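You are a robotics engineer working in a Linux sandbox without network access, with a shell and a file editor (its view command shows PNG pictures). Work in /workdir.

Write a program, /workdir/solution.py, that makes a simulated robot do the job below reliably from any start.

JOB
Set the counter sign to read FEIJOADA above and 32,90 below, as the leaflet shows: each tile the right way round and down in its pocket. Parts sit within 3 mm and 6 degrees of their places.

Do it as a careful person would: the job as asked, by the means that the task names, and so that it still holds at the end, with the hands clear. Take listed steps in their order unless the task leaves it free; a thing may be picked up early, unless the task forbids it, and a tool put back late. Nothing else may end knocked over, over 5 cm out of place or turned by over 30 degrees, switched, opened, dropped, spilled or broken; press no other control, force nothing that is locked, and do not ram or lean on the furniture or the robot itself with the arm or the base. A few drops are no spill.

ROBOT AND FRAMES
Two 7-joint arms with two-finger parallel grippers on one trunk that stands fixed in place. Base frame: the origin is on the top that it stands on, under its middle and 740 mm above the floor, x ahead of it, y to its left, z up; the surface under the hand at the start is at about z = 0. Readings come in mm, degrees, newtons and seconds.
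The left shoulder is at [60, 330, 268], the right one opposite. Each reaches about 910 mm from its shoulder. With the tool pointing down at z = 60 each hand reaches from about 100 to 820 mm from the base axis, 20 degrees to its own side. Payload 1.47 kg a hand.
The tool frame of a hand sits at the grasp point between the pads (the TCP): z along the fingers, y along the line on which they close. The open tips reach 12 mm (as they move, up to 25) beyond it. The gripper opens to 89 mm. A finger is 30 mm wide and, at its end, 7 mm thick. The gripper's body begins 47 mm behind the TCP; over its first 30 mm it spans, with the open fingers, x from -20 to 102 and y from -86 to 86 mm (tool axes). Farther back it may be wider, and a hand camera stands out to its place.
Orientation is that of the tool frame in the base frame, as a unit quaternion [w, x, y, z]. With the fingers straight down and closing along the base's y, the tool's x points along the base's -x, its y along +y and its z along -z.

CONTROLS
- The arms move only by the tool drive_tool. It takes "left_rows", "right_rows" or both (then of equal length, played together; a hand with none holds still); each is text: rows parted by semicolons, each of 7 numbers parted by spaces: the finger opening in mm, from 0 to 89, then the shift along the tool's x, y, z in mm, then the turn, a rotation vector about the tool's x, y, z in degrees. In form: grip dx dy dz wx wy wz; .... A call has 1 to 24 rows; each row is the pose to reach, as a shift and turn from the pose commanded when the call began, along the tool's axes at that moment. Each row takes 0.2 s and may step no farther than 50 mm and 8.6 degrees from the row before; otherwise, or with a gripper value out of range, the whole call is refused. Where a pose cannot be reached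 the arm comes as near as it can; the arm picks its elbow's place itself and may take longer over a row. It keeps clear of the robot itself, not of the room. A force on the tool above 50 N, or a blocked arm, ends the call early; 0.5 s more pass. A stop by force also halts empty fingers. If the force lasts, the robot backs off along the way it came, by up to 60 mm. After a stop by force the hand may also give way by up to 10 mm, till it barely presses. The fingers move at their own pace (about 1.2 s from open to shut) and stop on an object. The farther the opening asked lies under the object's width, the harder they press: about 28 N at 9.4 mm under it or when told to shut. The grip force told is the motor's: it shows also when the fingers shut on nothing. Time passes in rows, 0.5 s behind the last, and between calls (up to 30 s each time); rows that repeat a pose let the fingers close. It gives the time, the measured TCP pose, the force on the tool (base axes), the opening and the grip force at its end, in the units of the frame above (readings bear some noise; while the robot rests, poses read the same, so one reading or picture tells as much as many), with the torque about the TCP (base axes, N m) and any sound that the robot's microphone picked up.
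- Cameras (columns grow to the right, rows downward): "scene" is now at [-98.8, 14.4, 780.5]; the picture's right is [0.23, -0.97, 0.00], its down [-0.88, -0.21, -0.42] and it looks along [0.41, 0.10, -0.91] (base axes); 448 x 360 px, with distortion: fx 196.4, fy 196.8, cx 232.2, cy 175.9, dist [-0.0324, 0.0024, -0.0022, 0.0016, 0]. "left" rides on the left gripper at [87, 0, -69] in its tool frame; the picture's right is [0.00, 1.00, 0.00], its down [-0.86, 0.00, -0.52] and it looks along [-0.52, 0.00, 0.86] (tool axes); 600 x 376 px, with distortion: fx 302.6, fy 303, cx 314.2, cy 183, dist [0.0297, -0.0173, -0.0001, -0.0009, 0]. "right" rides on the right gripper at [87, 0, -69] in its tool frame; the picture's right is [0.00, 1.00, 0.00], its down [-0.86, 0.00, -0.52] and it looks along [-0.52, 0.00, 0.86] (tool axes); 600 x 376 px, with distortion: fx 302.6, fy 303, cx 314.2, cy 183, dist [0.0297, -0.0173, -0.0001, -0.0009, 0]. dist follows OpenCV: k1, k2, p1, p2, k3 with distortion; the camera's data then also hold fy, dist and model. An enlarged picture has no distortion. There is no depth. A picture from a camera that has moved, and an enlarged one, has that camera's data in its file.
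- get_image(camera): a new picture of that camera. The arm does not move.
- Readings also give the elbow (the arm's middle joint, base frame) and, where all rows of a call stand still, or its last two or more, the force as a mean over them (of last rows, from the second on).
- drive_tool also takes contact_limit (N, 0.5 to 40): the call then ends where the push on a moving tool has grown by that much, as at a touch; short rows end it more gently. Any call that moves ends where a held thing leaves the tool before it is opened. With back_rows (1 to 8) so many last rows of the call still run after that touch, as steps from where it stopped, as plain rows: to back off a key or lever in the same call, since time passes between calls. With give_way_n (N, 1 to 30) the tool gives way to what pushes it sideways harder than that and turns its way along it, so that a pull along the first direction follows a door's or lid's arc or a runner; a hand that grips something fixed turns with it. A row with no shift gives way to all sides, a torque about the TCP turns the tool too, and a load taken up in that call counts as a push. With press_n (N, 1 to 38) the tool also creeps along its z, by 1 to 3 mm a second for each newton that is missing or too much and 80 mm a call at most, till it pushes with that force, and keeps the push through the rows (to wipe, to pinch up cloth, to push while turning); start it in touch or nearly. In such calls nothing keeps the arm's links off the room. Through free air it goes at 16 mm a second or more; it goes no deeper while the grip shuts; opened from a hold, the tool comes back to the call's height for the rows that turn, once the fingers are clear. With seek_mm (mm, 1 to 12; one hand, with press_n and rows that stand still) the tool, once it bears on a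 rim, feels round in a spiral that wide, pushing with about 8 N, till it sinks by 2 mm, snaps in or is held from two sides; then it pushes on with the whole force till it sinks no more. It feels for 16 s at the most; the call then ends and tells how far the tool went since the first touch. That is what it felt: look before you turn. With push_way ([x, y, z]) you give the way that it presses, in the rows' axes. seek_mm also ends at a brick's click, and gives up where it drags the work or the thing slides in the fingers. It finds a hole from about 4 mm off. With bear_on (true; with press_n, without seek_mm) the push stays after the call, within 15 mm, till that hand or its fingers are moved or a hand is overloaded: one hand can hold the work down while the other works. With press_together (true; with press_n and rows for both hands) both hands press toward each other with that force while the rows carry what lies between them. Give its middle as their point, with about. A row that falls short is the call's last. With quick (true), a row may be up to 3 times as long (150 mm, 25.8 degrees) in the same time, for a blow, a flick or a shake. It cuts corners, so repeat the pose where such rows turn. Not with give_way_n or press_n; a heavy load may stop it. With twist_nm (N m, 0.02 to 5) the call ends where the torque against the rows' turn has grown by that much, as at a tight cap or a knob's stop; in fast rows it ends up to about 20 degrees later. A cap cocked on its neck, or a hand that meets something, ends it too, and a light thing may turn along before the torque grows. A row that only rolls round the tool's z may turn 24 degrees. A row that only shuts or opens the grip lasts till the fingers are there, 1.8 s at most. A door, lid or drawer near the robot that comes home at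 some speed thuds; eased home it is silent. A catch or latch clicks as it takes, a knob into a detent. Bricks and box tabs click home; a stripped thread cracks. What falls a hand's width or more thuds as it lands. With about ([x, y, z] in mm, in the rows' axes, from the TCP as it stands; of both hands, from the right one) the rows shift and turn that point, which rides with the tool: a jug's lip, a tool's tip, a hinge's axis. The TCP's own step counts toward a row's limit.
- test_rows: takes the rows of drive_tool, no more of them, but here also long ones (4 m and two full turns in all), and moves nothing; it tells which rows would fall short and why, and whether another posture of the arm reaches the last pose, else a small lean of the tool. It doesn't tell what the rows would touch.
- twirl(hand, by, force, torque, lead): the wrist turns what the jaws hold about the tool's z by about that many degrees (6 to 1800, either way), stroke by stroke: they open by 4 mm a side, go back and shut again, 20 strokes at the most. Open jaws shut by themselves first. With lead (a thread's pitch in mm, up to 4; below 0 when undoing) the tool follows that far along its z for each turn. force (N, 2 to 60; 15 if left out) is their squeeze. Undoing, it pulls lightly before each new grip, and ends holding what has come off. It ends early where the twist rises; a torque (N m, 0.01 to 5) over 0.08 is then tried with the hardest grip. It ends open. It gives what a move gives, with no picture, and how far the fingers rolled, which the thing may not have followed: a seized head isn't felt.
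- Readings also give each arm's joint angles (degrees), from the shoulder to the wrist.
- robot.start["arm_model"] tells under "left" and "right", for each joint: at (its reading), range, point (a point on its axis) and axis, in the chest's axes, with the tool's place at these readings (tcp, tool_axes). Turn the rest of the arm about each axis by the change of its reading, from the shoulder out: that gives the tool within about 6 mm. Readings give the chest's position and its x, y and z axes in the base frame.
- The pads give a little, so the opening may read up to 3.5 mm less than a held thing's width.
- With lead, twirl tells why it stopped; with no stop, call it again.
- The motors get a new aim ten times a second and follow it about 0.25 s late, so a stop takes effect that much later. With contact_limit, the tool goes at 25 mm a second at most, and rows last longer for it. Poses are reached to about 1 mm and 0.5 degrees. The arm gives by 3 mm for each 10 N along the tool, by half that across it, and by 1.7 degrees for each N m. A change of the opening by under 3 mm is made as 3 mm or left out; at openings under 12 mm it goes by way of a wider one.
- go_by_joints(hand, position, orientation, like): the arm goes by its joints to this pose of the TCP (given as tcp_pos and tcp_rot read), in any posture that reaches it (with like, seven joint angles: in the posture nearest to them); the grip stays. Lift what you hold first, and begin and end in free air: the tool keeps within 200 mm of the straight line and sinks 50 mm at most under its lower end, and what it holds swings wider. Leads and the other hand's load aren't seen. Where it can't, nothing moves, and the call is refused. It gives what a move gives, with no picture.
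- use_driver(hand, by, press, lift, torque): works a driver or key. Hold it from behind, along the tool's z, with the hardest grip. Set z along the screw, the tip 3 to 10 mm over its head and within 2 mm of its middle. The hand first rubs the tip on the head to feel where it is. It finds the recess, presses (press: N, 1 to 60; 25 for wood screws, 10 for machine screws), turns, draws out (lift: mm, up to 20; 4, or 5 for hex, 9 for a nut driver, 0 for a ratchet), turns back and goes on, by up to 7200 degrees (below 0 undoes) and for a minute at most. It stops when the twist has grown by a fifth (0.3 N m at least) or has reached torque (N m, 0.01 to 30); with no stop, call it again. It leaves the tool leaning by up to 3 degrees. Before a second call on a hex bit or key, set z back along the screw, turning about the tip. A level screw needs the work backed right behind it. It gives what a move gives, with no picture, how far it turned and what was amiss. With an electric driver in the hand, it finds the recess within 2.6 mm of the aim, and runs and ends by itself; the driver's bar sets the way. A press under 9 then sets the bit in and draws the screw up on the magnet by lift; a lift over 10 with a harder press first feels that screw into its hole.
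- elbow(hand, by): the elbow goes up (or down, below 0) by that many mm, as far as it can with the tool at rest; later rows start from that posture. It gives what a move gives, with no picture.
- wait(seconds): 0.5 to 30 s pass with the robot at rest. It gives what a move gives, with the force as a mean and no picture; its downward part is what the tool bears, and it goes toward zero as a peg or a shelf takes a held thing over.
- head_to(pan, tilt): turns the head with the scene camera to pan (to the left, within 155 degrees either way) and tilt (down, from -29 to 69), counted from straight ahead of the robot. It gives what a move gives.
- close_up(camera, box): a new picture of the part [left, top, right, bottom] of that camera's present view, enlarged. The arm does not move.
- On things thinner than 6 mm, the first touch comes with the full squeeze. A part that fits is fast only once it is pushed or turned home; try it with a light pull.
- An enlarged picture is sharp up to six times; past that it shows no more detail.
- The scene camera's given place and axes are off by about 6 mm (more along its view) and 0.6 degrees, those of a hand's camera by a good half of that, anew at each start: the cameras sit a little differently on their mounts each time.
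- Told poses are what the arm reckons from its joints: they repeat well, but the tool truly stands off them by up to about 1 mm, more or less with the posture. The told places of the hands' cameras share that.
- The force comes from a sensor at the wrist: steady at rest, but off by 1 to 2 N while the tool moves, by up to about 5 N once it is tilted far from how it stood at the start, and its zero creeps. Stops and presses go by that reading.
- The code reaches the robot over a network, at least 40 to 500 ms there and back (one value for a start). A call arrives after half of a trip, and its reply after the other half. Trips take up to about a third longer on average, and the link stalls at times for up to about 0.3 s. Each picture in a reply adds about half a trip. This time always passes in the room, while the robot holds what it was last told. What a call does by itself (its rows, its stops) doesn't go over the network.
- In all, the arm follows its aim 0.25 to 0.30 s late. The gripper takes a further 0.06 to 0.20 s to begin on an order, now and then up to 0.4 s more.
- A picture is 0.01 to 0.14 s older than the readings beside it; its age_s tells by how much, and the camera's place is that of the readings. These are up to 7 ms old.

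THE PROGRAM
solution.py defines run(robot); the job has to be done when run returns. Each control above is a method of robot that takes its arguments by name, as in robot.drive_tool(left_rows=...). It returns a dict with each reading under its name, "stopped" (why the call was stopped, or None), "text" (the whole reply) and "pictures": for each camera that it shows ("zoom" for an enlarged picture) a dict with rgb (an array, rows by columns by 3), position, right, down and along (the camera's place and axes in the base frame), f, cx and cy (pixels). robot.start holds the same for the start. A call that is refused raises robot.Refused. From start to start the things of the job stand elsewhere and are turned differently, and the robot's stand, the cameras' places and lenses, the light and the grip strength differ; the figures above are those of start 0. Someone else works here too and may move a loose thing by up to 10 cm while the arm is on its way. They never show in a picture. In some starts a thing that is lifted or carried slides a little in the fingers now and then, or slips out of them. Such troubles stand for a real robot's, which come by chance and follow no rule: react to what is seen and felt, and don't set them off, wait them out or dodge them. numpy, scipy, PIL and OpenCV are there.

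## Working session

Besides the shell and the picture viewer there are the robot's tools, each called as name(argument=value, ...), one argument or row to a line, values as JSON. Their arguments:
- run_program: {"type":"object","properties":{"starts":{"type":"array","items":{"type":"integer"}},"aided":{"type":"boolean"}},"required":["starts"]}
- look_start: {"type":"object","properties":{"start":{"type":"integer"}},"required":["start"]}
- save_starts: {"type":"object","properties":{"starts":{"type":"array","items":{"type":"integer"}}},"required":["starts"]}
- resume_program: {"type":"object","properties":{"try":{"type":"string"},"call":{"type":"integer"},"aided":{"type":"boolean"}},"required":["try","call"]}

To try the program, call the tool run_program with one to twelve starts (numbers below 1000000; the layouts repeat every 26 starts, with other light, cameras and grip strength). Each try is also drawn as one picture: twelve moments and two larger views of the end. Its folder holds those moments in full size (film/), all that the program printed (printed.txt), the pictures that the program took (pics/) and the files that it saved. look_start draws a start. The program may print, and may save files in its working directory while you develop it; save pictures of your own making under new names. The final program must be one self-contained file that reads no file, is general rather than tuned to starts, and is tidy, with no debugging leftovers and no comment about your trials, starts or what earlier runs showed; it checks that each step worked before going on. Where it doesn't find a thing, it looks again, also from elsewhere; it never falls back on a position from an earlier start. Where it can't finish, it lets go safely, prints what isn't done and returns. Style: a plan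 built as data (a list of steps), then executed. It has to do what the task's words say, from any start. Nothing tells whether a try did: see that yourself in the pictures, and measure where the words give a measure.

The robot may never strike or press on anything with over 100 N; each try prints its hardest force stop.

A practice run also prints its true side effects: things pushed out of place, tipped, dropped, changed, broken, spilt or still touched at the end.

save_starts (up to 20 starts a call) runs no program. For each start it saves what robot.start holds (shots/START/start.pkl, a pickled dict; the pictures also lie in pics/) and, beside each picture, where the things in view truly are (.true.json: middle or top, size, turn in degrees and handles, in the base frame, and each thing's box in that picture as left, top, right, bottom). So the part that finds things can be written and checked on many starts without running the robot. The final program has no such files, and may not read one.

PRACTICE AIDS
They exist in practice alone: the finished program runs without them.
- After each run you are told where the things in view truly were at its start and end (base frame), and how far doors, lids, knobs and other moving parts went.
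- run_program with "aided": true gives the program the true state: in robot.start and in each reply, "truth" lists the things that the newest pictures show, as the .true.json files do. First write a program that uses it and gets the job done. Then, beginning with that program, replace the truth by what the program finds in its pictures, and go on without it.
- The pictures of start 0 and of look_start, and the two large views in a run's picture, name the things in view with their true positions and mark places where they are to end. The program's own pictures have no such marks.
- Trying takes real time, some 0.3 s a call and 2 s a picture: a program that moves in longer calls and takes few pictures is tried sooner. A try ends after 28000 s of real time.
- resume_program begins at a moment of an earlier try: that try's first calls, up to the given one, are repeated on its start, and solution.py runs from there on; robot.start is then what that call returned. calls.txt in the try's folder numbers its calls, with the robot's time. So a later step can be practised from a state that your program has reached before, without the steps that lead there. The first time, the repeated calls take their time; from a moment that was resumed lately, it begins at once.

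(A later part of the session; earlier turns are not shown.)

run_program(
  starts=[16],
)

```text
start 16: the program ran to its end; ended at 544 s after 333 calls; force stops 1, the hardest at 80 N; side effects: none; picture: runs/014_start16/film.png
truly, at the start (base frame, mm): letter f tile middle [408.0, -266.0, 9.0], turned -8.0 degrees; letter e tile middle [295.0, -188.0, 9.0], turned 58.0 degrees; letter i tile middle [418.0, 368.0, 9.0], turned 106.0 degrees; letter j tile middle [321.0, 309.0, 9.0], turned 97.0 degrees; letter o tile middle [441.0, -99.0, 9.0], turned -34.0 degrees; letter a tile middle [261.0, 352.0, 9.0], turned -180.0 degrees; letter d tile middle [458.0, -333.0, 9.0], turned -115.0 degrees; letter a tile middle [279.0, -425.0, 9.0], turned 137.0 degrees; figure three tile middle [157.0, 223.0, 9.0], turned 118.0 degrees; figure two tile middle [257.0, -314.0, 9.0], turned 79.0 degrees; figure nine tile middle [163.0, -224.0, 9.0], turned -106.0 degrees; figure zero tile middle [391.0, 500.0, 9.0], turned -92.0 degrees; sign leaflet middle [597.0, 38.0, 133.0], turned -95.0 degrees; counter sign middle [306.0, 50.0, 36.0], turned -90.0 degrees; letter r tile middle [420.0, 300.0, 9.0], turned -93.0 degrees
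truly, at the end (base frame, mm): letter f tile middle [327.0, 189.0, 56.0], turned -90.0 degrees; letter e tile middle [327.0, 149.0, 56.0], turned -90.0 degrees; letter i tile middle [327.0, 109.0, 56.0], turned 90.0 degrees; letter j tile middle [327.0, 69.0, 56.0], turned -90.0 degrees; letter o tile middle [327.0, 29.0, 56.0], turned -90.0 degrees; letter a tile middle [327.0, -10.0, 56.0], turned -90.0 degrees; letter d tile middle [327.0, -50.0, 56.0], turned -90.0 degrees; letter a tile middle [327.0, -91.0, 56.0], turned -90.0 degrees; figure three tile middle [257.0, 90.0, 38.0], turned -90.0 degrees; figure two tile middle [258.0, 49.0, 38.0], turned -90.0 degrees; figure nine tile middle [257.0, -7.0, 38.0], turned -90.0 degrees; figure zero tile middle [257.0, -47.0, 38.0], turned -90.0 degrees
gn [-0.37  0.41 -0.02 -0.   -0.   -0.02] 30
   seated A [ 0.5  0.1 -0.6  0.3 -1.   0.4] 0.98
  take 3 right [156. 222.  18.] cost 0.0 42.0 [ 80.  25.   0. 105.  -0.  50. 141.]
   in None [ 0.6  0.2 -0.   0.1  0.1  0. ]
  insert [ 74.   2.  -2. 133. -21.  42.  -2.]
   held 3 [ 1.21  0.01 -0.22  0.   -0.22 -0.  ] [0.96 0.96] [ 1.49 -0.   -0.53 -0.   -0.73 -0.  ] -1.0
   sign [-0.14  0.22 -0.08  0.   -0.01 -0.04] 48
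   down None [ 0.8 -0.1 -0.5] [-0.2, 1.2, 0.0]
   sign [ 0.03  0.03  0.35 -0.01 -0.02  0.01] 54
   seated 3 [ 0.7 -0.5 -2.  -0.1  0.4 -0.1] 0.99
  take 2 left [ 256. -315.   18.] cost 0.0 42.0 [ 73.  48.  -0.  66.  -0.  66. 152.]
   in None [-0.4  0.1 -0.2 -0.  -0.2 -0.1]
  insert [ 62. -23.   3. 159. -20.  40. -10.]
   held 2 [-0.85 -0.04 -0.68  0.03 -0.1   0.01] [0.97 0.97] [-0.99 -0.05 -0.83  0.03 -0.03  0.01] 1.0
   sign [ 0.36  0.46 -0.24  0.   -0.01 -0.09] 40
   down stopped in row 8 (le [-1.1 -0.2  3.2] [0.2, 2.5, 0.4]
   seek stopped in row 4 (left hand): it sank and bears again, or is held from two sides; the commanded pose is now the measured one [-2.6  0.6 -0.7] 465.8
   sign [ 0. -0.  0. -0.  0. -0.] 18
   seated 2 [-2.2  0.4 -3.1  1.2 -1.6 -0.5] 1.0
  take 9 left [ 163. -224.   18.] cost 18.75 42.0 [ 74.  17.   4. 121.  13.  30. -40.]
   in None [ 0.2  0.2  0.1 -0.1  0.2  0.1]
  insert [ 57. -23.   7. 164. -11.  19. -18.]
   held 9 [-0.39  0.08 -0.31 -0.    0.23 -0.01] [0.96 0.96] [-0.9   0.08 -1.28 -0.    2.14 -0.  ] 0.97
   sign [-0.28 -0.14 -0.22  0.    0.    0.03] 40
   down stopped in row 8 (le [-0.1  0.   2.8] [0.3, 1.8, -0.3]
   seek stopped in row 4 (left hand): the force on the tool passed its limit at 80 N (the readings are from after the stop); the commanded pose is now the measured one [-1.2 -0.2 -1.9] 495.4
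   sign [ 0.18 -0.15  0.15 -0.   -0.   -0.04] 20
   seated 9 [-0.6 -0.4 -3.2 -0.9  0.1  0.1] 0.97
  take 0 left [391. 500.  18.] cost 0.0 42.0 [ -27.   -7.   -0.  147.   -0.   40. -120.]
   in None [ 0.  -0.   0.1 -0.1  0.1  0.2]
  insert [ 71.  -5.  -0. 141. -22.  41.  -3.]
   held 0 [ 0.93 -0.15  0.06  0.01 -0.08 -0.01] [0.97 0.97] [ 0.68 -0.14  0.32  0.01  0.16 -0.01] -1.0
   sign [-0.54  0.31 -0.2   0.    0.   -0.02] 20
   down stopped in row 8 (le [0.1 0.7 4.3] [-0.4, 0.5, 1.1]
   seek stopped in row 4 (left hand): it sank and bears again, or is held from two sides; the commanded pose is now the measured one [ 0.5 -0.5 -0.2] 533.2
   sign [ 0. -0.  0.  0.  0.  0.] 0
   seated 0 [-0.9 -0.6 -2.6  0.6  0.7 -0.5] 1.0
```

```bash
cd /workdir; grep -v "in None\|insert" runs/014_start16/printed.txt | head -62 | cut -c1-170 | sed 's/stopped in row . (left hand): //;s/; the commanded pose is now the measured one//'
```

```text
calibrated right [305.95  49.84 -89.81] [4.11 3.38 0.6  0.08 0.26 0.01] [234, 239, 233]
calibrated left [305.96  49.98 -89.97] [-0.15  4.49  1.8  -0.27 -0.21 -0.03] [233, 240, 233]
  take F left [ 409. -266.   18.] cost 0.0 42.0 [60. 53. -0. 57. -0. 70. 52.]
   held F [ 0.06  0.06  0.69 -0.02  0.25  0.01] [0.93 0.93] [-0.14  0.08  0.47 -0.01  0.55  0.02] 1.0
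   sign [ 0.06  0.44 -0.15 -0.   -0.02  0.07] 50
   down stopped in row 8 (le [-0.2  0.  -0.3] [-0.2, -0.3, 0.8]
   sign [ 0.13  0.12 -0.16 -0.   -0.01  0.  ] 30
   seated F [-1.1  0.1 -1.6 -0.2  0.2  0.4] 0.99
  take E left [ 295. -189.   18.] cost 0.0 42.0 [ 66.  26.  -0. 102.  -0.  51. 123.]
   held E [-0.37 -0.08  0.24 -0.01  0.29  0.09] [0.92 0.92] [-0.46 -0.08  0.14 -0.01  0.46  0.09] 1.0
   sign [-0.03 -0.23 -0.14 -0.   -0.01 -0.01] 70
   down stopped in row 8 (le [ 0.2  0.4 -0.1] [-0.6, 0.2, 0.8]
   sign [-0.3  -0.25  0.05  0.   -0.    0.02] 50
   seated E [-0.5  0.5 -1.5 -0.4  0.4  0.2] 0.99
   search I [240. 442.  18.] 685
  take I left [419. 368.  18.] cost 0.0 42.0 [ -6.  -9.  -0. 149.  -0.  40. -81.]
   held I [-0.47  0.18 -0.23  0.05  0.39  0.05] [0.93 0.88] [-3.39  0.13 -3.26  0.05  5.28  0.05] 1.0
   sign [ 0.39  0.09 -0.1  -0.   -0.01 -0.08] 90
   down None [-0.2  0.3  0.1] [-0.1, 0.1, 1.2]
   sign [-0.05 -0.26  0.12  0.   -0.    0.04] 70
   seated I [-0.6  0.2 -2.1 -0.2 -0.6 -0. ] 1.0
  take J left [320. 308.  18.] cost 0.0 42.0 [  5. -32.  -0. 167.  -0.  44. 102.]
   held J [-0.56  0.07 -0.44 -0.02 -0.06 -0.03] [0.95 0.95] [-0.72  0.07 -0.6  -0.02  0.08 -0.02] 1.0
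   sign [-0.02  0.31 -0.17 -0.01 -0.02 -0.02] 102
   down None [-0.   0.5 -0.1] [-0.3, 0.1, 0.1]
   sign [-0.14 -0.31 -0.3   0.01 -0.02  0.05] 82
   seated J [-0.6  0.5 -2.1 -0.1 -0.4 -0. ] 0.99
   search O [  30. -188.   18.] 554
   search O [ 570. -308.   18.] 500
   search O [  0. 172.  18.] 415
   search O [510. 592.  18.] 384
   search O [ 270. -488.   18.] 312
   search O [  0. 412.  18.] 220
   search O [ 30. 592.  18.] 198
the left arm found no clear way
   search O [   0. -398.   18.] 160
   search O [660. 382.  18.] 132
   search O [60. -8. 18.] 109
   search O [ 540. -248.   18.] 107
  take O right [ 440. -100.   18.] cost 18.75 42.0 [  23.   12.    1.  123.   15.   55. -133.]
O: the fingers did not get hold of the O
  take O right [ 440. -100.   18.] cost 18.75 42.0 [  23.   12.    1.  123.   15.   55. -132.]
  take O right [439. -30.  18.] cost 18.75 42.0 [  30.   17.    2.  116.   16.   55. -126.]
   held O [-0.08 -0.07 -0.28  0.02  0.19  0.02] [0.95 0.95] [-0.4  -0.04 -0.91  0.02  1.18  0.02] 0.97
   sign [-0.01 -0.5   0.16 -0.01 -0.02  0.07] 108
   down stopped in row 8 (ri [-0.   0.5  3.3] [-0.3, 0.8, 0.4]
   seek None [ 1.3  0.1 -0.8] 315.5
   sign [ 1.12  0.74 -0.   -0.   -0.01  0.01] 118
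   seated O [ 0.4 -0.4 -1.6  0.1  0.5  0.4] 0.99
  take A right [260. 352.  18.] cost 0.0 42.0 [74. 62.  0. 42. -0. 76. 73.]
   held A [-0.33  0.1   0.45 -0.09 -0.54  0.14] [0.93 0.93] [ 0.13  0.04 -0.03 -0.09 -1.16  0.14] -1.0
   sign [-0.46 -0.04 -0.07 -0.01 -0.    0.02] 84
   down stopped in row 8 (ri [0.1 0.7 0.3] [-0.1, 1.3, 0.8]
   sign [ 0.46 -0.32  0.1  -0.   -0.   -0.06] 92
   seated A [-0.2  0.3 -0.5 -0.2 -1.1 -0.1] 0.98
  take D right [ 458. -333.   18.] cost 0.0 42.0 [ -0.  -2.   0. 142.   0.  41. -65.]
   held D [-0.13  0.02  0.51 -0.05 -0.22  0.03] [0.94 0.94] [ 0.    0.02  0.37 -0.05 -0.38  0.03] -1.0
   sign [ 0.13 -0.3   0.26 -0.01 -0.    0.01] 66
   down None [-0.3  0.6 -0.2] [0.1, 1.3, 0.2]
   sign [-0.21  0.38  0.25 -0.01 -0.01 -0.  ] 54
   seated D [ 0.2 -0.  -1.3 -0.8  0.8 -0.6] 0.99
  take A right [ 279. -425.   18.] cost 0.0 42.0 [-23. -38.   0. 171.   0.  47.  19.]
```

View /workdir/runs/014_start16/film.png

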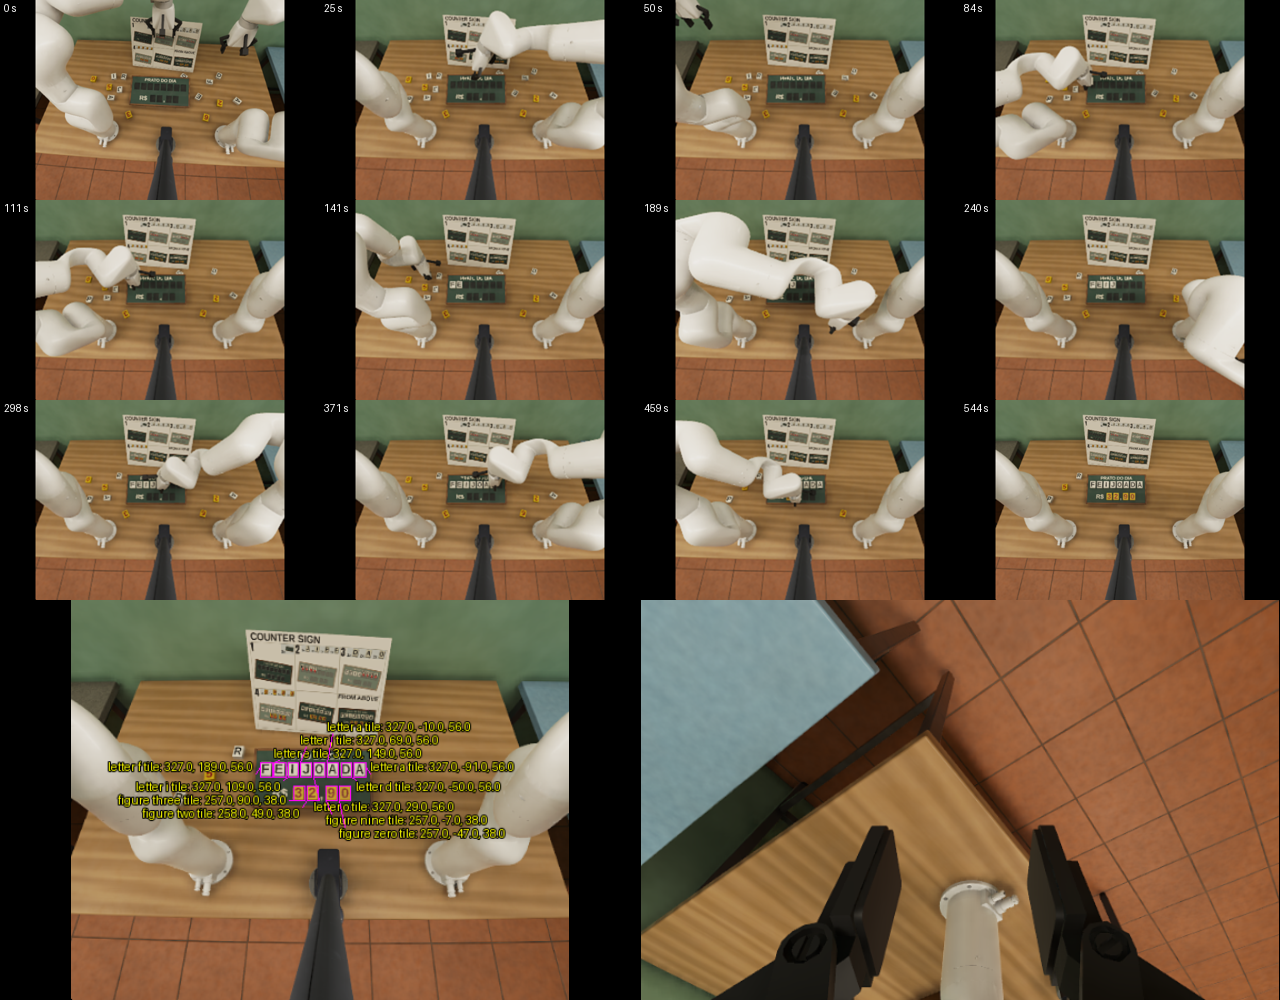

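```bash
cd /workdir; ls; wc -l src/*; cat build.py; cat src/p0_head.py src/p1_geom.py
```

```text
build.py
dev1.py
devlib.py
glyphs.pkl
glyphs.py
kin.py
layouts.pkl
main.py
meas1.py
meas2.py
meas3.py
meas4.py
mkdata.py
mont.py
pics
runs
shots
sol.py
solution.py
src
start0
t_held.py
t_plan.py
t_vis.py
t_way.py
view
   45 src/glyph_block.txt
   32 src/p0_head.py
   81 src/p1_geom.py
  303 src/p2_vision.py
  220 src/p3_body.py
  222 src/p4_plan.py
   95 src/p5_hands.py
  379 src/p6_job.py
 1377 total
import glob,sys
s=''.join(open(f).read() for f in sorted(glob.glob('/workdir/src/p*.py')))
s=s.replace('@GLYPHS@\n',open('/workdir/src/glyph_block.txt').read())
open('/workdir/sol.py','w').write(s)
if len(sys.argv)>1:
    for f in sys.argv[1:]:
        if f!='final': s+='\n\n'+open(f).read()
    open('/workdir/solution.py','w').write(s)
"""Set the counter sign to read FEIJOADA above and 32,90 below.

The hand cameras find the sign and read the tiles. Each tile is then gripped by its top and
bottom edge, measured in the hand, felt into its pocket and looked at again. A tile that cannot
go straight to its pocket is first laid down on a free part of the table.
Lengths are in mm and angles in degrees; a pose is a 4 x 4 matrix.
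"""
import heapq
import itertools
from dataclasses import dataclass

import cv2
import numpy as np
from scipy.ndimage import grey_closing
from scipy.optimize import least_squares
from scipy.spatial.transform import Rotation

# ------------------------------------------------------------------------------ the things

TEXT = "FEIJOADA3290"
TILE = np.array([32.0, 42.0, 18.0])
POCKET = np.array([32.8, 42.8, 6.0])
POCKETS = [(40.0 * i - 140.0, 22.0) for i in range(8)] + [(u, -50.0) for u in (-40, 0, 56, 96)]
SIGN_HALF, SIGN_HEIGHT, SIGN_SLOPE = (180.0, 93.0), 48.4, 15.0
SHEET_WIDTH, SHEET_LENGTH, SHEET_SLOPE, LEAFLET_DEPTH = 420.0, 304.0, 60.0, 193.0
EITHER_WAY_UP = "IO0"

# Outlines of the characters about the middle of a tile, in tenths of a millimetre.
GLYPHS = {
@GLYPHS@
}

# ------------------------------------------------------------------------------ geometry

X, Y, Z = np.eye(3)
inv, norm = np.linalg.inv, np.linalg.norm


def nudge(six):
    """The pose (or poses) for a shift followed by a rotation vector."""
    six = np.asarray(six, float)
    pose = np.tile(np.eye(4), six.shape[:-1] + (1, 1))
    pose[..., :3, :3] = Rotation.from_rotvec(six[..., 3:], degrees=True).as_matrix()
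    pose[..., :3, 3] = six[..., :3]
    return pose


def as_six(pose):
    return np.r_[pose[:3, 3], Rotation.from_matrix(pose[:3, :3]).as_rotvec(degrees=True)]


def shift(x=0.0, y=0.0, z=0.0):
    return nudge([x, y, z, 0, 0, 0])


def turn(axis, angle):
    return nudge(np.r_[0, 0, 0, axis * angle])


def apply(pose, points):
    """Points carried by one pose, or by each of a stack of poses."""
    return points @ np.swapaxes(pose[..., :3, :3], -1, -2) + (
        pose[:3, 3] if pose.ndim == 2 else pose[:, None, :3, 3])


def grid(*axes):
    return np.stack(np.meshgrid(*axes, indexing="ij"), -1).reshape(-1, len(axes)).astype(float)


def span(half, step):
    return np.arange(-int(half / step), int(half / step) + 1) * step


def apart(a, b):
    """Distance and angle between two poses."""
    six = as_six(inv(a) @ b)
    return norm(six[:3]), norm(six[3:])


def on_table(places):
    """Poses for rows of x, y and heading."""
    places = np.asarray(places, float)
    six = np.zeros(places.shape[:-1] + (6,))
    six[..., [0, 1, 5]] = places
    return nudge(six)


def place_of(pose):
    return np.r_[pose[:2, 3], np.degrees(np.arctan2(pose[1, 0], pose[0, 0]))]


# The sign's face and the leaflet's sheet, from their places on the table: x along the writing,
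# y up the page, z out of it. A tile has the same axes, from the middle of its printed face.
FACE = shift(z=SIGN_HEIGHT) @ turn(X, SIGN_SLOPE)
SHEET = shift(y=-LEAFLET_DEPTH / 2, z=2.0) @ turn(X, SHEET_SLOPE)


def seat(pocket):
    """The pose of a tile that is down in a pocket, from the sign's face."""
    return shift(*POCKETS[pocket], TILE[2] - POCKET[2])


@dataclass(eq=False)
class Tile:
    glyph: str
    pose: np.ndarray
    sharpness: float = 0.0      # pixels per millimetre of the picture that it was read in

    @property
    def place(self):
        return self.pose[:3, 3]
```

```bash
cd /workdir; cat src/p2_vision.py
```

```text
# ------------------------------------------------------------------------------ seeing


class Picture:
    """A camera's picture, with its told pose and the pose corrected by its mount's error."""

    def __init__(self, data, camera, mount):
        self.data, self.camera = data, camera
        self.rgb = np.asarray(data["rgb"], np.float32)
        red, green, blue = self.rgb.transpose(2, 0, 1)
        self.green, self.yellow = green.copy(), np.maximum(green - 0.8 * blue, 0)
        self.told = shift(*data["position"])
        axes = np.array([data["right"], data["down"], data["along"]], float).T
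        self.told[:3, :3] = Rotation.from_matrix(axes).as_matrix()
        self.pose = self.told @ nudge(mount)

    def showing(self, glyph):
        """The image in which a character stands out best from its tile."""
        return self.yellow if glyph.isdigit() else self.green

    def pixels(self, local):
        """Pixels of points in the camera's axes; far off the picture for what it can't see."""
        data = self.data
        depth = np.maximum(local[..., 2], 1.0)
        x, y = local[..., 0] / depth, local[..., 1] / depth
        r2 = x * x + y * y
        k1, k2, p1, p2, k3 = (float(k) for k in data.get("dist", (0, 0, 0, 0, 0)))
        gain = 1 + r2 * (k1 + r2 * (k2 + r2 * k3))
        u = x * gain + 2 * p1 * x * y + p2 * (r2 + 2 * x * x)
        v = y * gain + 2 * p2 * x * y + p1 * (r2 + 2 * y * y)
        pixels = np.stack([data["f"] * u + data["cx"],
                           data.get("fy", data["f"]) * v + data["cy"]], -1)
        pixels[(r2 > 3) | (depth <= 1)] = -1e4
        return pixels

    def project(self, pose, points):
        return self.pixels(apply((inv(self.pose) @ pose).astype(points.dtype), points))

    def shows(self, points, border):
        pixels = self.project(np.eye(4), points)
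        return ((pixels > border) & (pixels + border < self.green.shape[::-1])).all(1)

    def sharpness(self, point):
        return self.data["f"] / norm(point - self.pose[:3, 3])


def sample(image, pixels):
    """The image at a two-dimensional array of pixels; NaN beyond its border."""
    return cv2.remap(image, pixels.astype(np.float32), None, cv2.INTER_LINEAR,
                     borderMode=cv2.BORDER_CONSTANT, borderValue=(np.nan,) * 3)


def likeness(picture, image, poses, points, patterns, prepare=None):
    """Correlation of the image with each pattern (a column) laid at each pose (a row)."""
    patterns = patterns - patterns.mean(0)
    patterns = (patterns / norm(patterns, axis=0)).astype(np.float32)
    scores = []
    for first in range(0, len(poses), 2000):
        seen = sample(image, picture.project(poses[first:first + 2000],
                                             points.astype(np.float32)))
        inside, seen = np.isfinite(seen), np.nan_to_num(seen)
        seen = (prepare(seen) if prepare else seen) * inside
        seen = (seen - seen.sum(1, keepdims=True) / (inside.sum(1, keepdims=True) + 1e-6)) * inside
        scores.append(seen @ patterns / (norm(seen, axis=1, keepdims=True) + 1e-3))
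    return np.vstack(scores)


def best_place(picture, image, model, around, searches):
    """The place on the table (x, y, heading) where a patterned face fits best, and how well."""
    face, points, pattern = model
    for halves, steps in searches:
        places = around + grid(*(span(half, step) for half, step in zip(halves, steps)))
        scores = likeness(picture, image, on_table(places) @ face, points, pattern[:, None])[:, 0]
        around = places[scores.argmax()]
    return around, scores.max()


def sign_model():
    points = grid(span(196, 7.0), span(110, 11.0), [0])
    u, v = points[:, :2].T
    pattern = np.where((abs(u) < SIGN_HALF[0] - 7) & (abs(v) < SIGN_HALF[1] - 8), 1.0, -1.0)
    for pocket in POCKETS:
        pattern[(abs(points[:, :2] - pocket) < POCKET[:2] / 2).all(1)] = 0.0
    return FACE, points, pattern


def find_sign(picture, around=None):
    """Look for the green face with its grey pockets, amid brown wood."""
    red, green, _ = cv2.GaussianBlur(picture.rgb, (0, 0), 0.7).transpose(2, 0, 1)
    hue = (green - red) / (green + red + 10)
    face, points, pattern = sign_model()
    if around is None:
        around, _ = best_place(picture, hue, (face, points[::5], pattern[::5]),
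                               np.array([320.0, 0.0, -90.0]), [((220, 520, 45), (15, 15, 9))])
    return best_place(picture, hue, (face, points, pattern), around,
                      [((40, 64, 9), (5, 4, 3)), ((4, 4, 2), (1, 1, 0.5))])


def find_leaflet(picture, sign_place):
    """Look behind the sign for the border of the white sheet."""
    points, pattern = [], []
    for depth, value in ((22, 1), (6, 1), (-7, -1), (-22, -1)):
        half, top = SHEET_WIDTH / 2 - depth, SHEET_LENGTH - depth
        ring = np.vstack([grid(np.linspace(-half, half, 20), [depth, top], [0]),
                          grid([-half, half], np.linspace(depth, top, 14), [0])])
        points.append(ring)
        pattern += [value] * len(ring)
    return best_place(picture, picture.rgb.min(2), (SHEET, np.vstack(points), np.array(pattern)),
                      sign_place + [290, 0, 0],
                      [((160, 260, 36), (14, 14, 6)), ((14, 14, 6), (2, 2, 1))])


def edges_of(rings, step):
    """Points along closed outlines, each with the direction to the right of the line."""
    points, normals = [], []
    for ring in rings:
        for a, b in zip(ring, np.roll(ring, -1, 0)):
            length = norm(b - a)
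            count = int(length / step)
            for part in (np.arange(count) + 1) / (count + 1):
                points.append([*(a + part * (b - a)), 0.0])
                normals.append([(b - a)[1] / length, (a - b)[0] / length, 0.0])
    return np.array(points).reshape(-1, 3), np.array(normals).reshape(-1, 3)


def find_marks(picture, image, pose, edges, reach):
    """Where dark-to-bright edges truly lie: rows of model point, pixel and pixel-to-mm normal."""
    points, normals = edges
    if len(points) == 0:
        return np.zeros((0, 7))
    sides = np.cross(Z, normals)
    blur = max(0.8 / picture.sharpness(apply(pose, points).mean(0)), 0.4)
    step, edge = blur / 4, 6
    across = span(reach + edge * step, step)
    lines = points[:, None] + across[:, None] * normals[:, None]
    values = np.mean([sample(image, picture.project(pose, lines + t * sides[:, None]))
                      for t in (-0.8, 0.0, 0.8)], 0)
    whole, values = np.isfinite(values).all(1), np.nan_to_num(values)
    slope = cv2.GaussianBlur(np.gradient(values, axis=1), (13, 1), 2.5)
    rows, best = np.arange(len(points)), slope[:, edge:-edge].argmax(1) + edge
    before, peak, after = (slope[rows, best + k] for k in (-1, 0, 1))
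    dark, bright = values[rows, best - edge], values[rows, best + edge]
    good = whole & (bright > 1.25 * dark + 4) & (peak > np.maximum(before, after))
    offset = across[best] + step * (after - before) / (2 * (2 * peak - before - after) + 1e-9)
    found = (points + offset[:, None] * normals)[good]
    pixel = picture.project(pose, found)
    along = picture.project(pose, found + sides[good]) - pixel
    normal = along[:, ::-1] * [-1, 1] / norm(along, axis=1, keepdims=True)
    return np.c_[points[good], pixel, normal / picture.sharpness(pose[:3, 3])]


def misses(picture, seen_from_camera, marks):
    """How far each mark lies off the model's edge, in mm across the line of sight."""
    pixels = picture.pixels(apply(seen_from_camera, marks[:, :3]))
    return ((pixels - marks[:, 3:5]) * marks[:, 5:7]).sum(1)


def settle(picture, image, pose, edges, spread, reaches):
    """Move a pose, within a spread for each of its six freedoms, till its edges fit."""
    spread = np.asarray(spread, float)
    free, six, to_camera = spread > 0, np.zeros(6), inv(picture.pose) @ pose
    noise = 0.1 + 0.3 / picture.sharpness(pose[:3, 3])
    for reach in reaches:
        marks = find_marks(picture, image, pose @ nudge(six), edges, reach)
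        if len(marks) < 8:
            break

        def errors(values):
            six[free] = values
            off = misses(picture, to_camera @ nudge(six), marks) / noise
            return np.r_[off / (1 + off * off / 4) ** 0.25, values / spread[free]]

        six[free] = least_squares(errors, six[free], max_nfev=12, xtol=1e-3).x
    return pose @ nudge(six)


def fit_sign(picture, face, pockets, spread):
    """The sign's face as a picture shows it, and the marks on the rims of some empty pockets."""
    corners = np.array([[-1, -1], [1, -1], [1, 1], [-1, 1]]) * POCKET[:2] / 2
    edges = edges_of([corners + POCKETS[k] for k in pockets], 7.0)
    red, green, _ = cv2.blur(picture.rgb, (3, 3)).transpose(2, 0, 1)
    painted = cv2.erode(np.uint8(green > 1.12 * red), np.ones((2, 2)))
    image = np.where(cv2.dilate(painted, np.ones((17, 17))), picture.green, np.nan)
    face = settle(picture, image, face, edges, spread, (4, 2.5, 1.5))
    marks = find_marks(picture, image, face, edges, 1.5)
    return face, marks[abs(misses(picture, inv(picture.pose) @ face, marks)) < 0.8]


def fit_mount(views, sign):
    """The sign's place and the error of a camera's mount, from pictures and their marks."""
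    spread = np.r_[[3.5] * 3, [0.35] * 3, ([0.4] * 3 + [0.06] * 3) * len(views)]

    def errors(values):
        face, (mount, *wobbles) = on_table(values[:3]) @ FACE, nudge(values[3:].reshape(-1, 6))
        off = np.concatenate([misses(picture, inv(picture.told @ mount @ wobble) @ face, marks)
                              for (picture, marks), wobble in zip(views, wobbles)])
        return np.r_[off / 0.4, values[3:] / spread]

    values = least_squares(errors, np.r_[sign, 0 * spread], max_nfev=20).x
    return values[:3], values[3:9]


class Reader:
    """Reads the characters on tiles and measures where the tiles are."""

    RAISED = 1.1        # how far the characters stand out of the face
    POINTS = grid(span(14, 1.75), span(19, 1.9), [-RAISED / 2])

    def __init__(self):
        self.edges, self.patterns = {}, {}
        for name, text in GLYPHS.items():
            rings = [np.array([pair.split(",") for pair in ring.split()], float) / 10
                     for ring in text.split("|")]
            ink = np.zeros((420, 320), np.float32)
            cv2.fillPoly(ink, [np.int32(np.round(ring * 10 + (160, 210))) for ring in rings], 1.0)
            ink = cv2.GaussianBlur(ink, (0, 0), 10)
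            self.patterns[name] = -sample(ink, self.POINTS[None, :, :2] * 10 + (160, 210))[0]
            areas = [cv2.contourArea(np.float32(ring), True) for ring in rings]
            rings = [ring if (area > 0) == (abs(area) == max(np.abs(areas))) else ring[::-1]
                     for ring, area in zip(rings, areas)]
            self.edges[name] = edges_of(rings, 2.0)

    @staticmethod
    def without_shadows(faces):
        """The brightness of each point of some faces, against the ground around it."""
        faces = faces.reshape(-1, 17, 21)
        return (faces / (grey_closing(faces, (1, 6, 6)) + 5)).reshape(len(faces), -1)

    def scores(self, picture, glyphs, poses):
        """The likeness of each pose (a row) to each character (a column), all of one colour."""
        patterns = np.array([self.patterns[glyph] for glyph in glyphs]).T
        return likeness(picture, picture.showing(glyphs[0]), poses, self.POINTS, patterns,
                        self.without_shadows)

    def outline(self, picture, glyph, pose):
        """The edges of a raised character as the camera sees it: the near ones at their foot."""
        points, normals = self.edges[glyph]
        near = ((apply(inv(pose), picture.pose[:3, 3]) - points) * normals).sum(1) > 0
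        return points - np.outer(near, self.RAISED * Z), normals

    def fit(self, picture, glyph, pose, spread):
        return settle(picture, picture.showing(glyph), pose, self.outline(picture, glyph, pose),
                      spread, (2.5, 1.5, 1.0))

    def score(self, picture, glyph, pose):
        """How well a tile with this character, in its colours, shows at this pose: up to 1."""
        colours = sample(picture.rgb, picture.project(pose, self.POINTS[None]))[0]
        if not np.isfinite(colours).all():
            return 0.0
        red, green, blue = colours[self.patterns[glyph] > -0.1].T
        yellow, painted = np.median(blue) < 0.55 * np.median(green), green > 1.2 * red + 5
        if yellow != glyph.isdigit() or painted.mean() > 0.12:
            return 0.0
        edges = self.outline(picture, glyph, pose)
        marks = find_marks(picture, picture.showing(glyph), pose, edges, 1.5)
        off = misses(picture, inv(picture.pose) @ pose, marks)
        met = (abs(off) < 0.3 + 0.3 / picture.sharpness(pose[:3, 3])).sum() / len(edges[0])
        return (self.scores(picture, glyph, pose[None])[0, 0] + met) / 2

    def spots(self, picture, plane, halves):
        """Points on a plane where dark strokes lie on a white or yellow ground."""
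        us, vs = span(halves[0], 1.5), span(halves[1], 1.5)
        points = grid(us, vs, [0]).astype(np.float32).reshape(len(us), len(vs), 3)
        view = np.nan_to_num(sample(picture.rgb, picture.project(plane, points)))
        disc = cv2.getStructuringElement(cv2.MORPH_ELLIPSE, (9, 9))
        red, green, blue = cv2.morphologyEx(view, cv2.MORPH_CLOSE, disc).transpose(2, 0, 1)
        white = (blue > 0.66 * red) & (green < 1.2 * red)
        yellow = (blue < 0.45 * green) & (green > 0.6 * red)
        ink = (view[..., 1] < 0.6 * green) & (green > 45) & (white | yellow)
        density = cv2.GaussianBlur(np.float32(ink), (0, 0), 5.5)
        peaks = (density > 0.11) & (density == cv2.dilate(density, np.ones((15, 15))))
        return apply(plane, points[peaks].astype(float))

    def read(self, picture, around, spread):
        """The tile that lies near a pose, turned any way, or None."""
        poses = around @ on_table(grid(span(6, 2.0), span(6, 2.0), np.arange(0, 360, 12.0)))
        colours = sample(picture.rgb, picture.project(around, self.POINTS[None] / 2))[0]
        _, green, blue = np.nan_to_num(colours).mean(0)
        glyphs = [glyph for glyph in GLYPHS if glyph.isdigit() == (blue < 0.62 * green)]
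        scores = self.scores(picture, glyphs, poses)
        best, best_score = None, 0.8
        for column in np.argsort(-scores.max(0))[:3]:
            if scores[:, column].max() > max(0.55, scores.max() - 0.15):
                glyph = glyphs[column]
                pose = self.fit(picture, glyph, poses[scores[:, column].argmax()], spread)
                score = self.score(picture, glyph, pose)
                if score > best_score:
                    best, best_score = Tile(glyph, pose, picture.sharpness(pose[:3, 3])), score
        return best

    def tiles(self, picture, plane, halves, wanted, spread=(9, 9, 0, 0, 0, 30)):
        """The tiles whose faces lie in a plane, at spots that pass the test `wanted`."""
        found = []
        for spot in self.spots(picture, plane, halves):
            if wanted(spot) and all(norm(spot - tile.place) > 20 for tile in found):
                around = plane.copy()
                around[:3, 3] = spot
                tile = self.read(picture, around, spread)
                if tile and all(norm(tile.place - other.place) > 20 for other in found):
                    found.append(tile)
        return found
```

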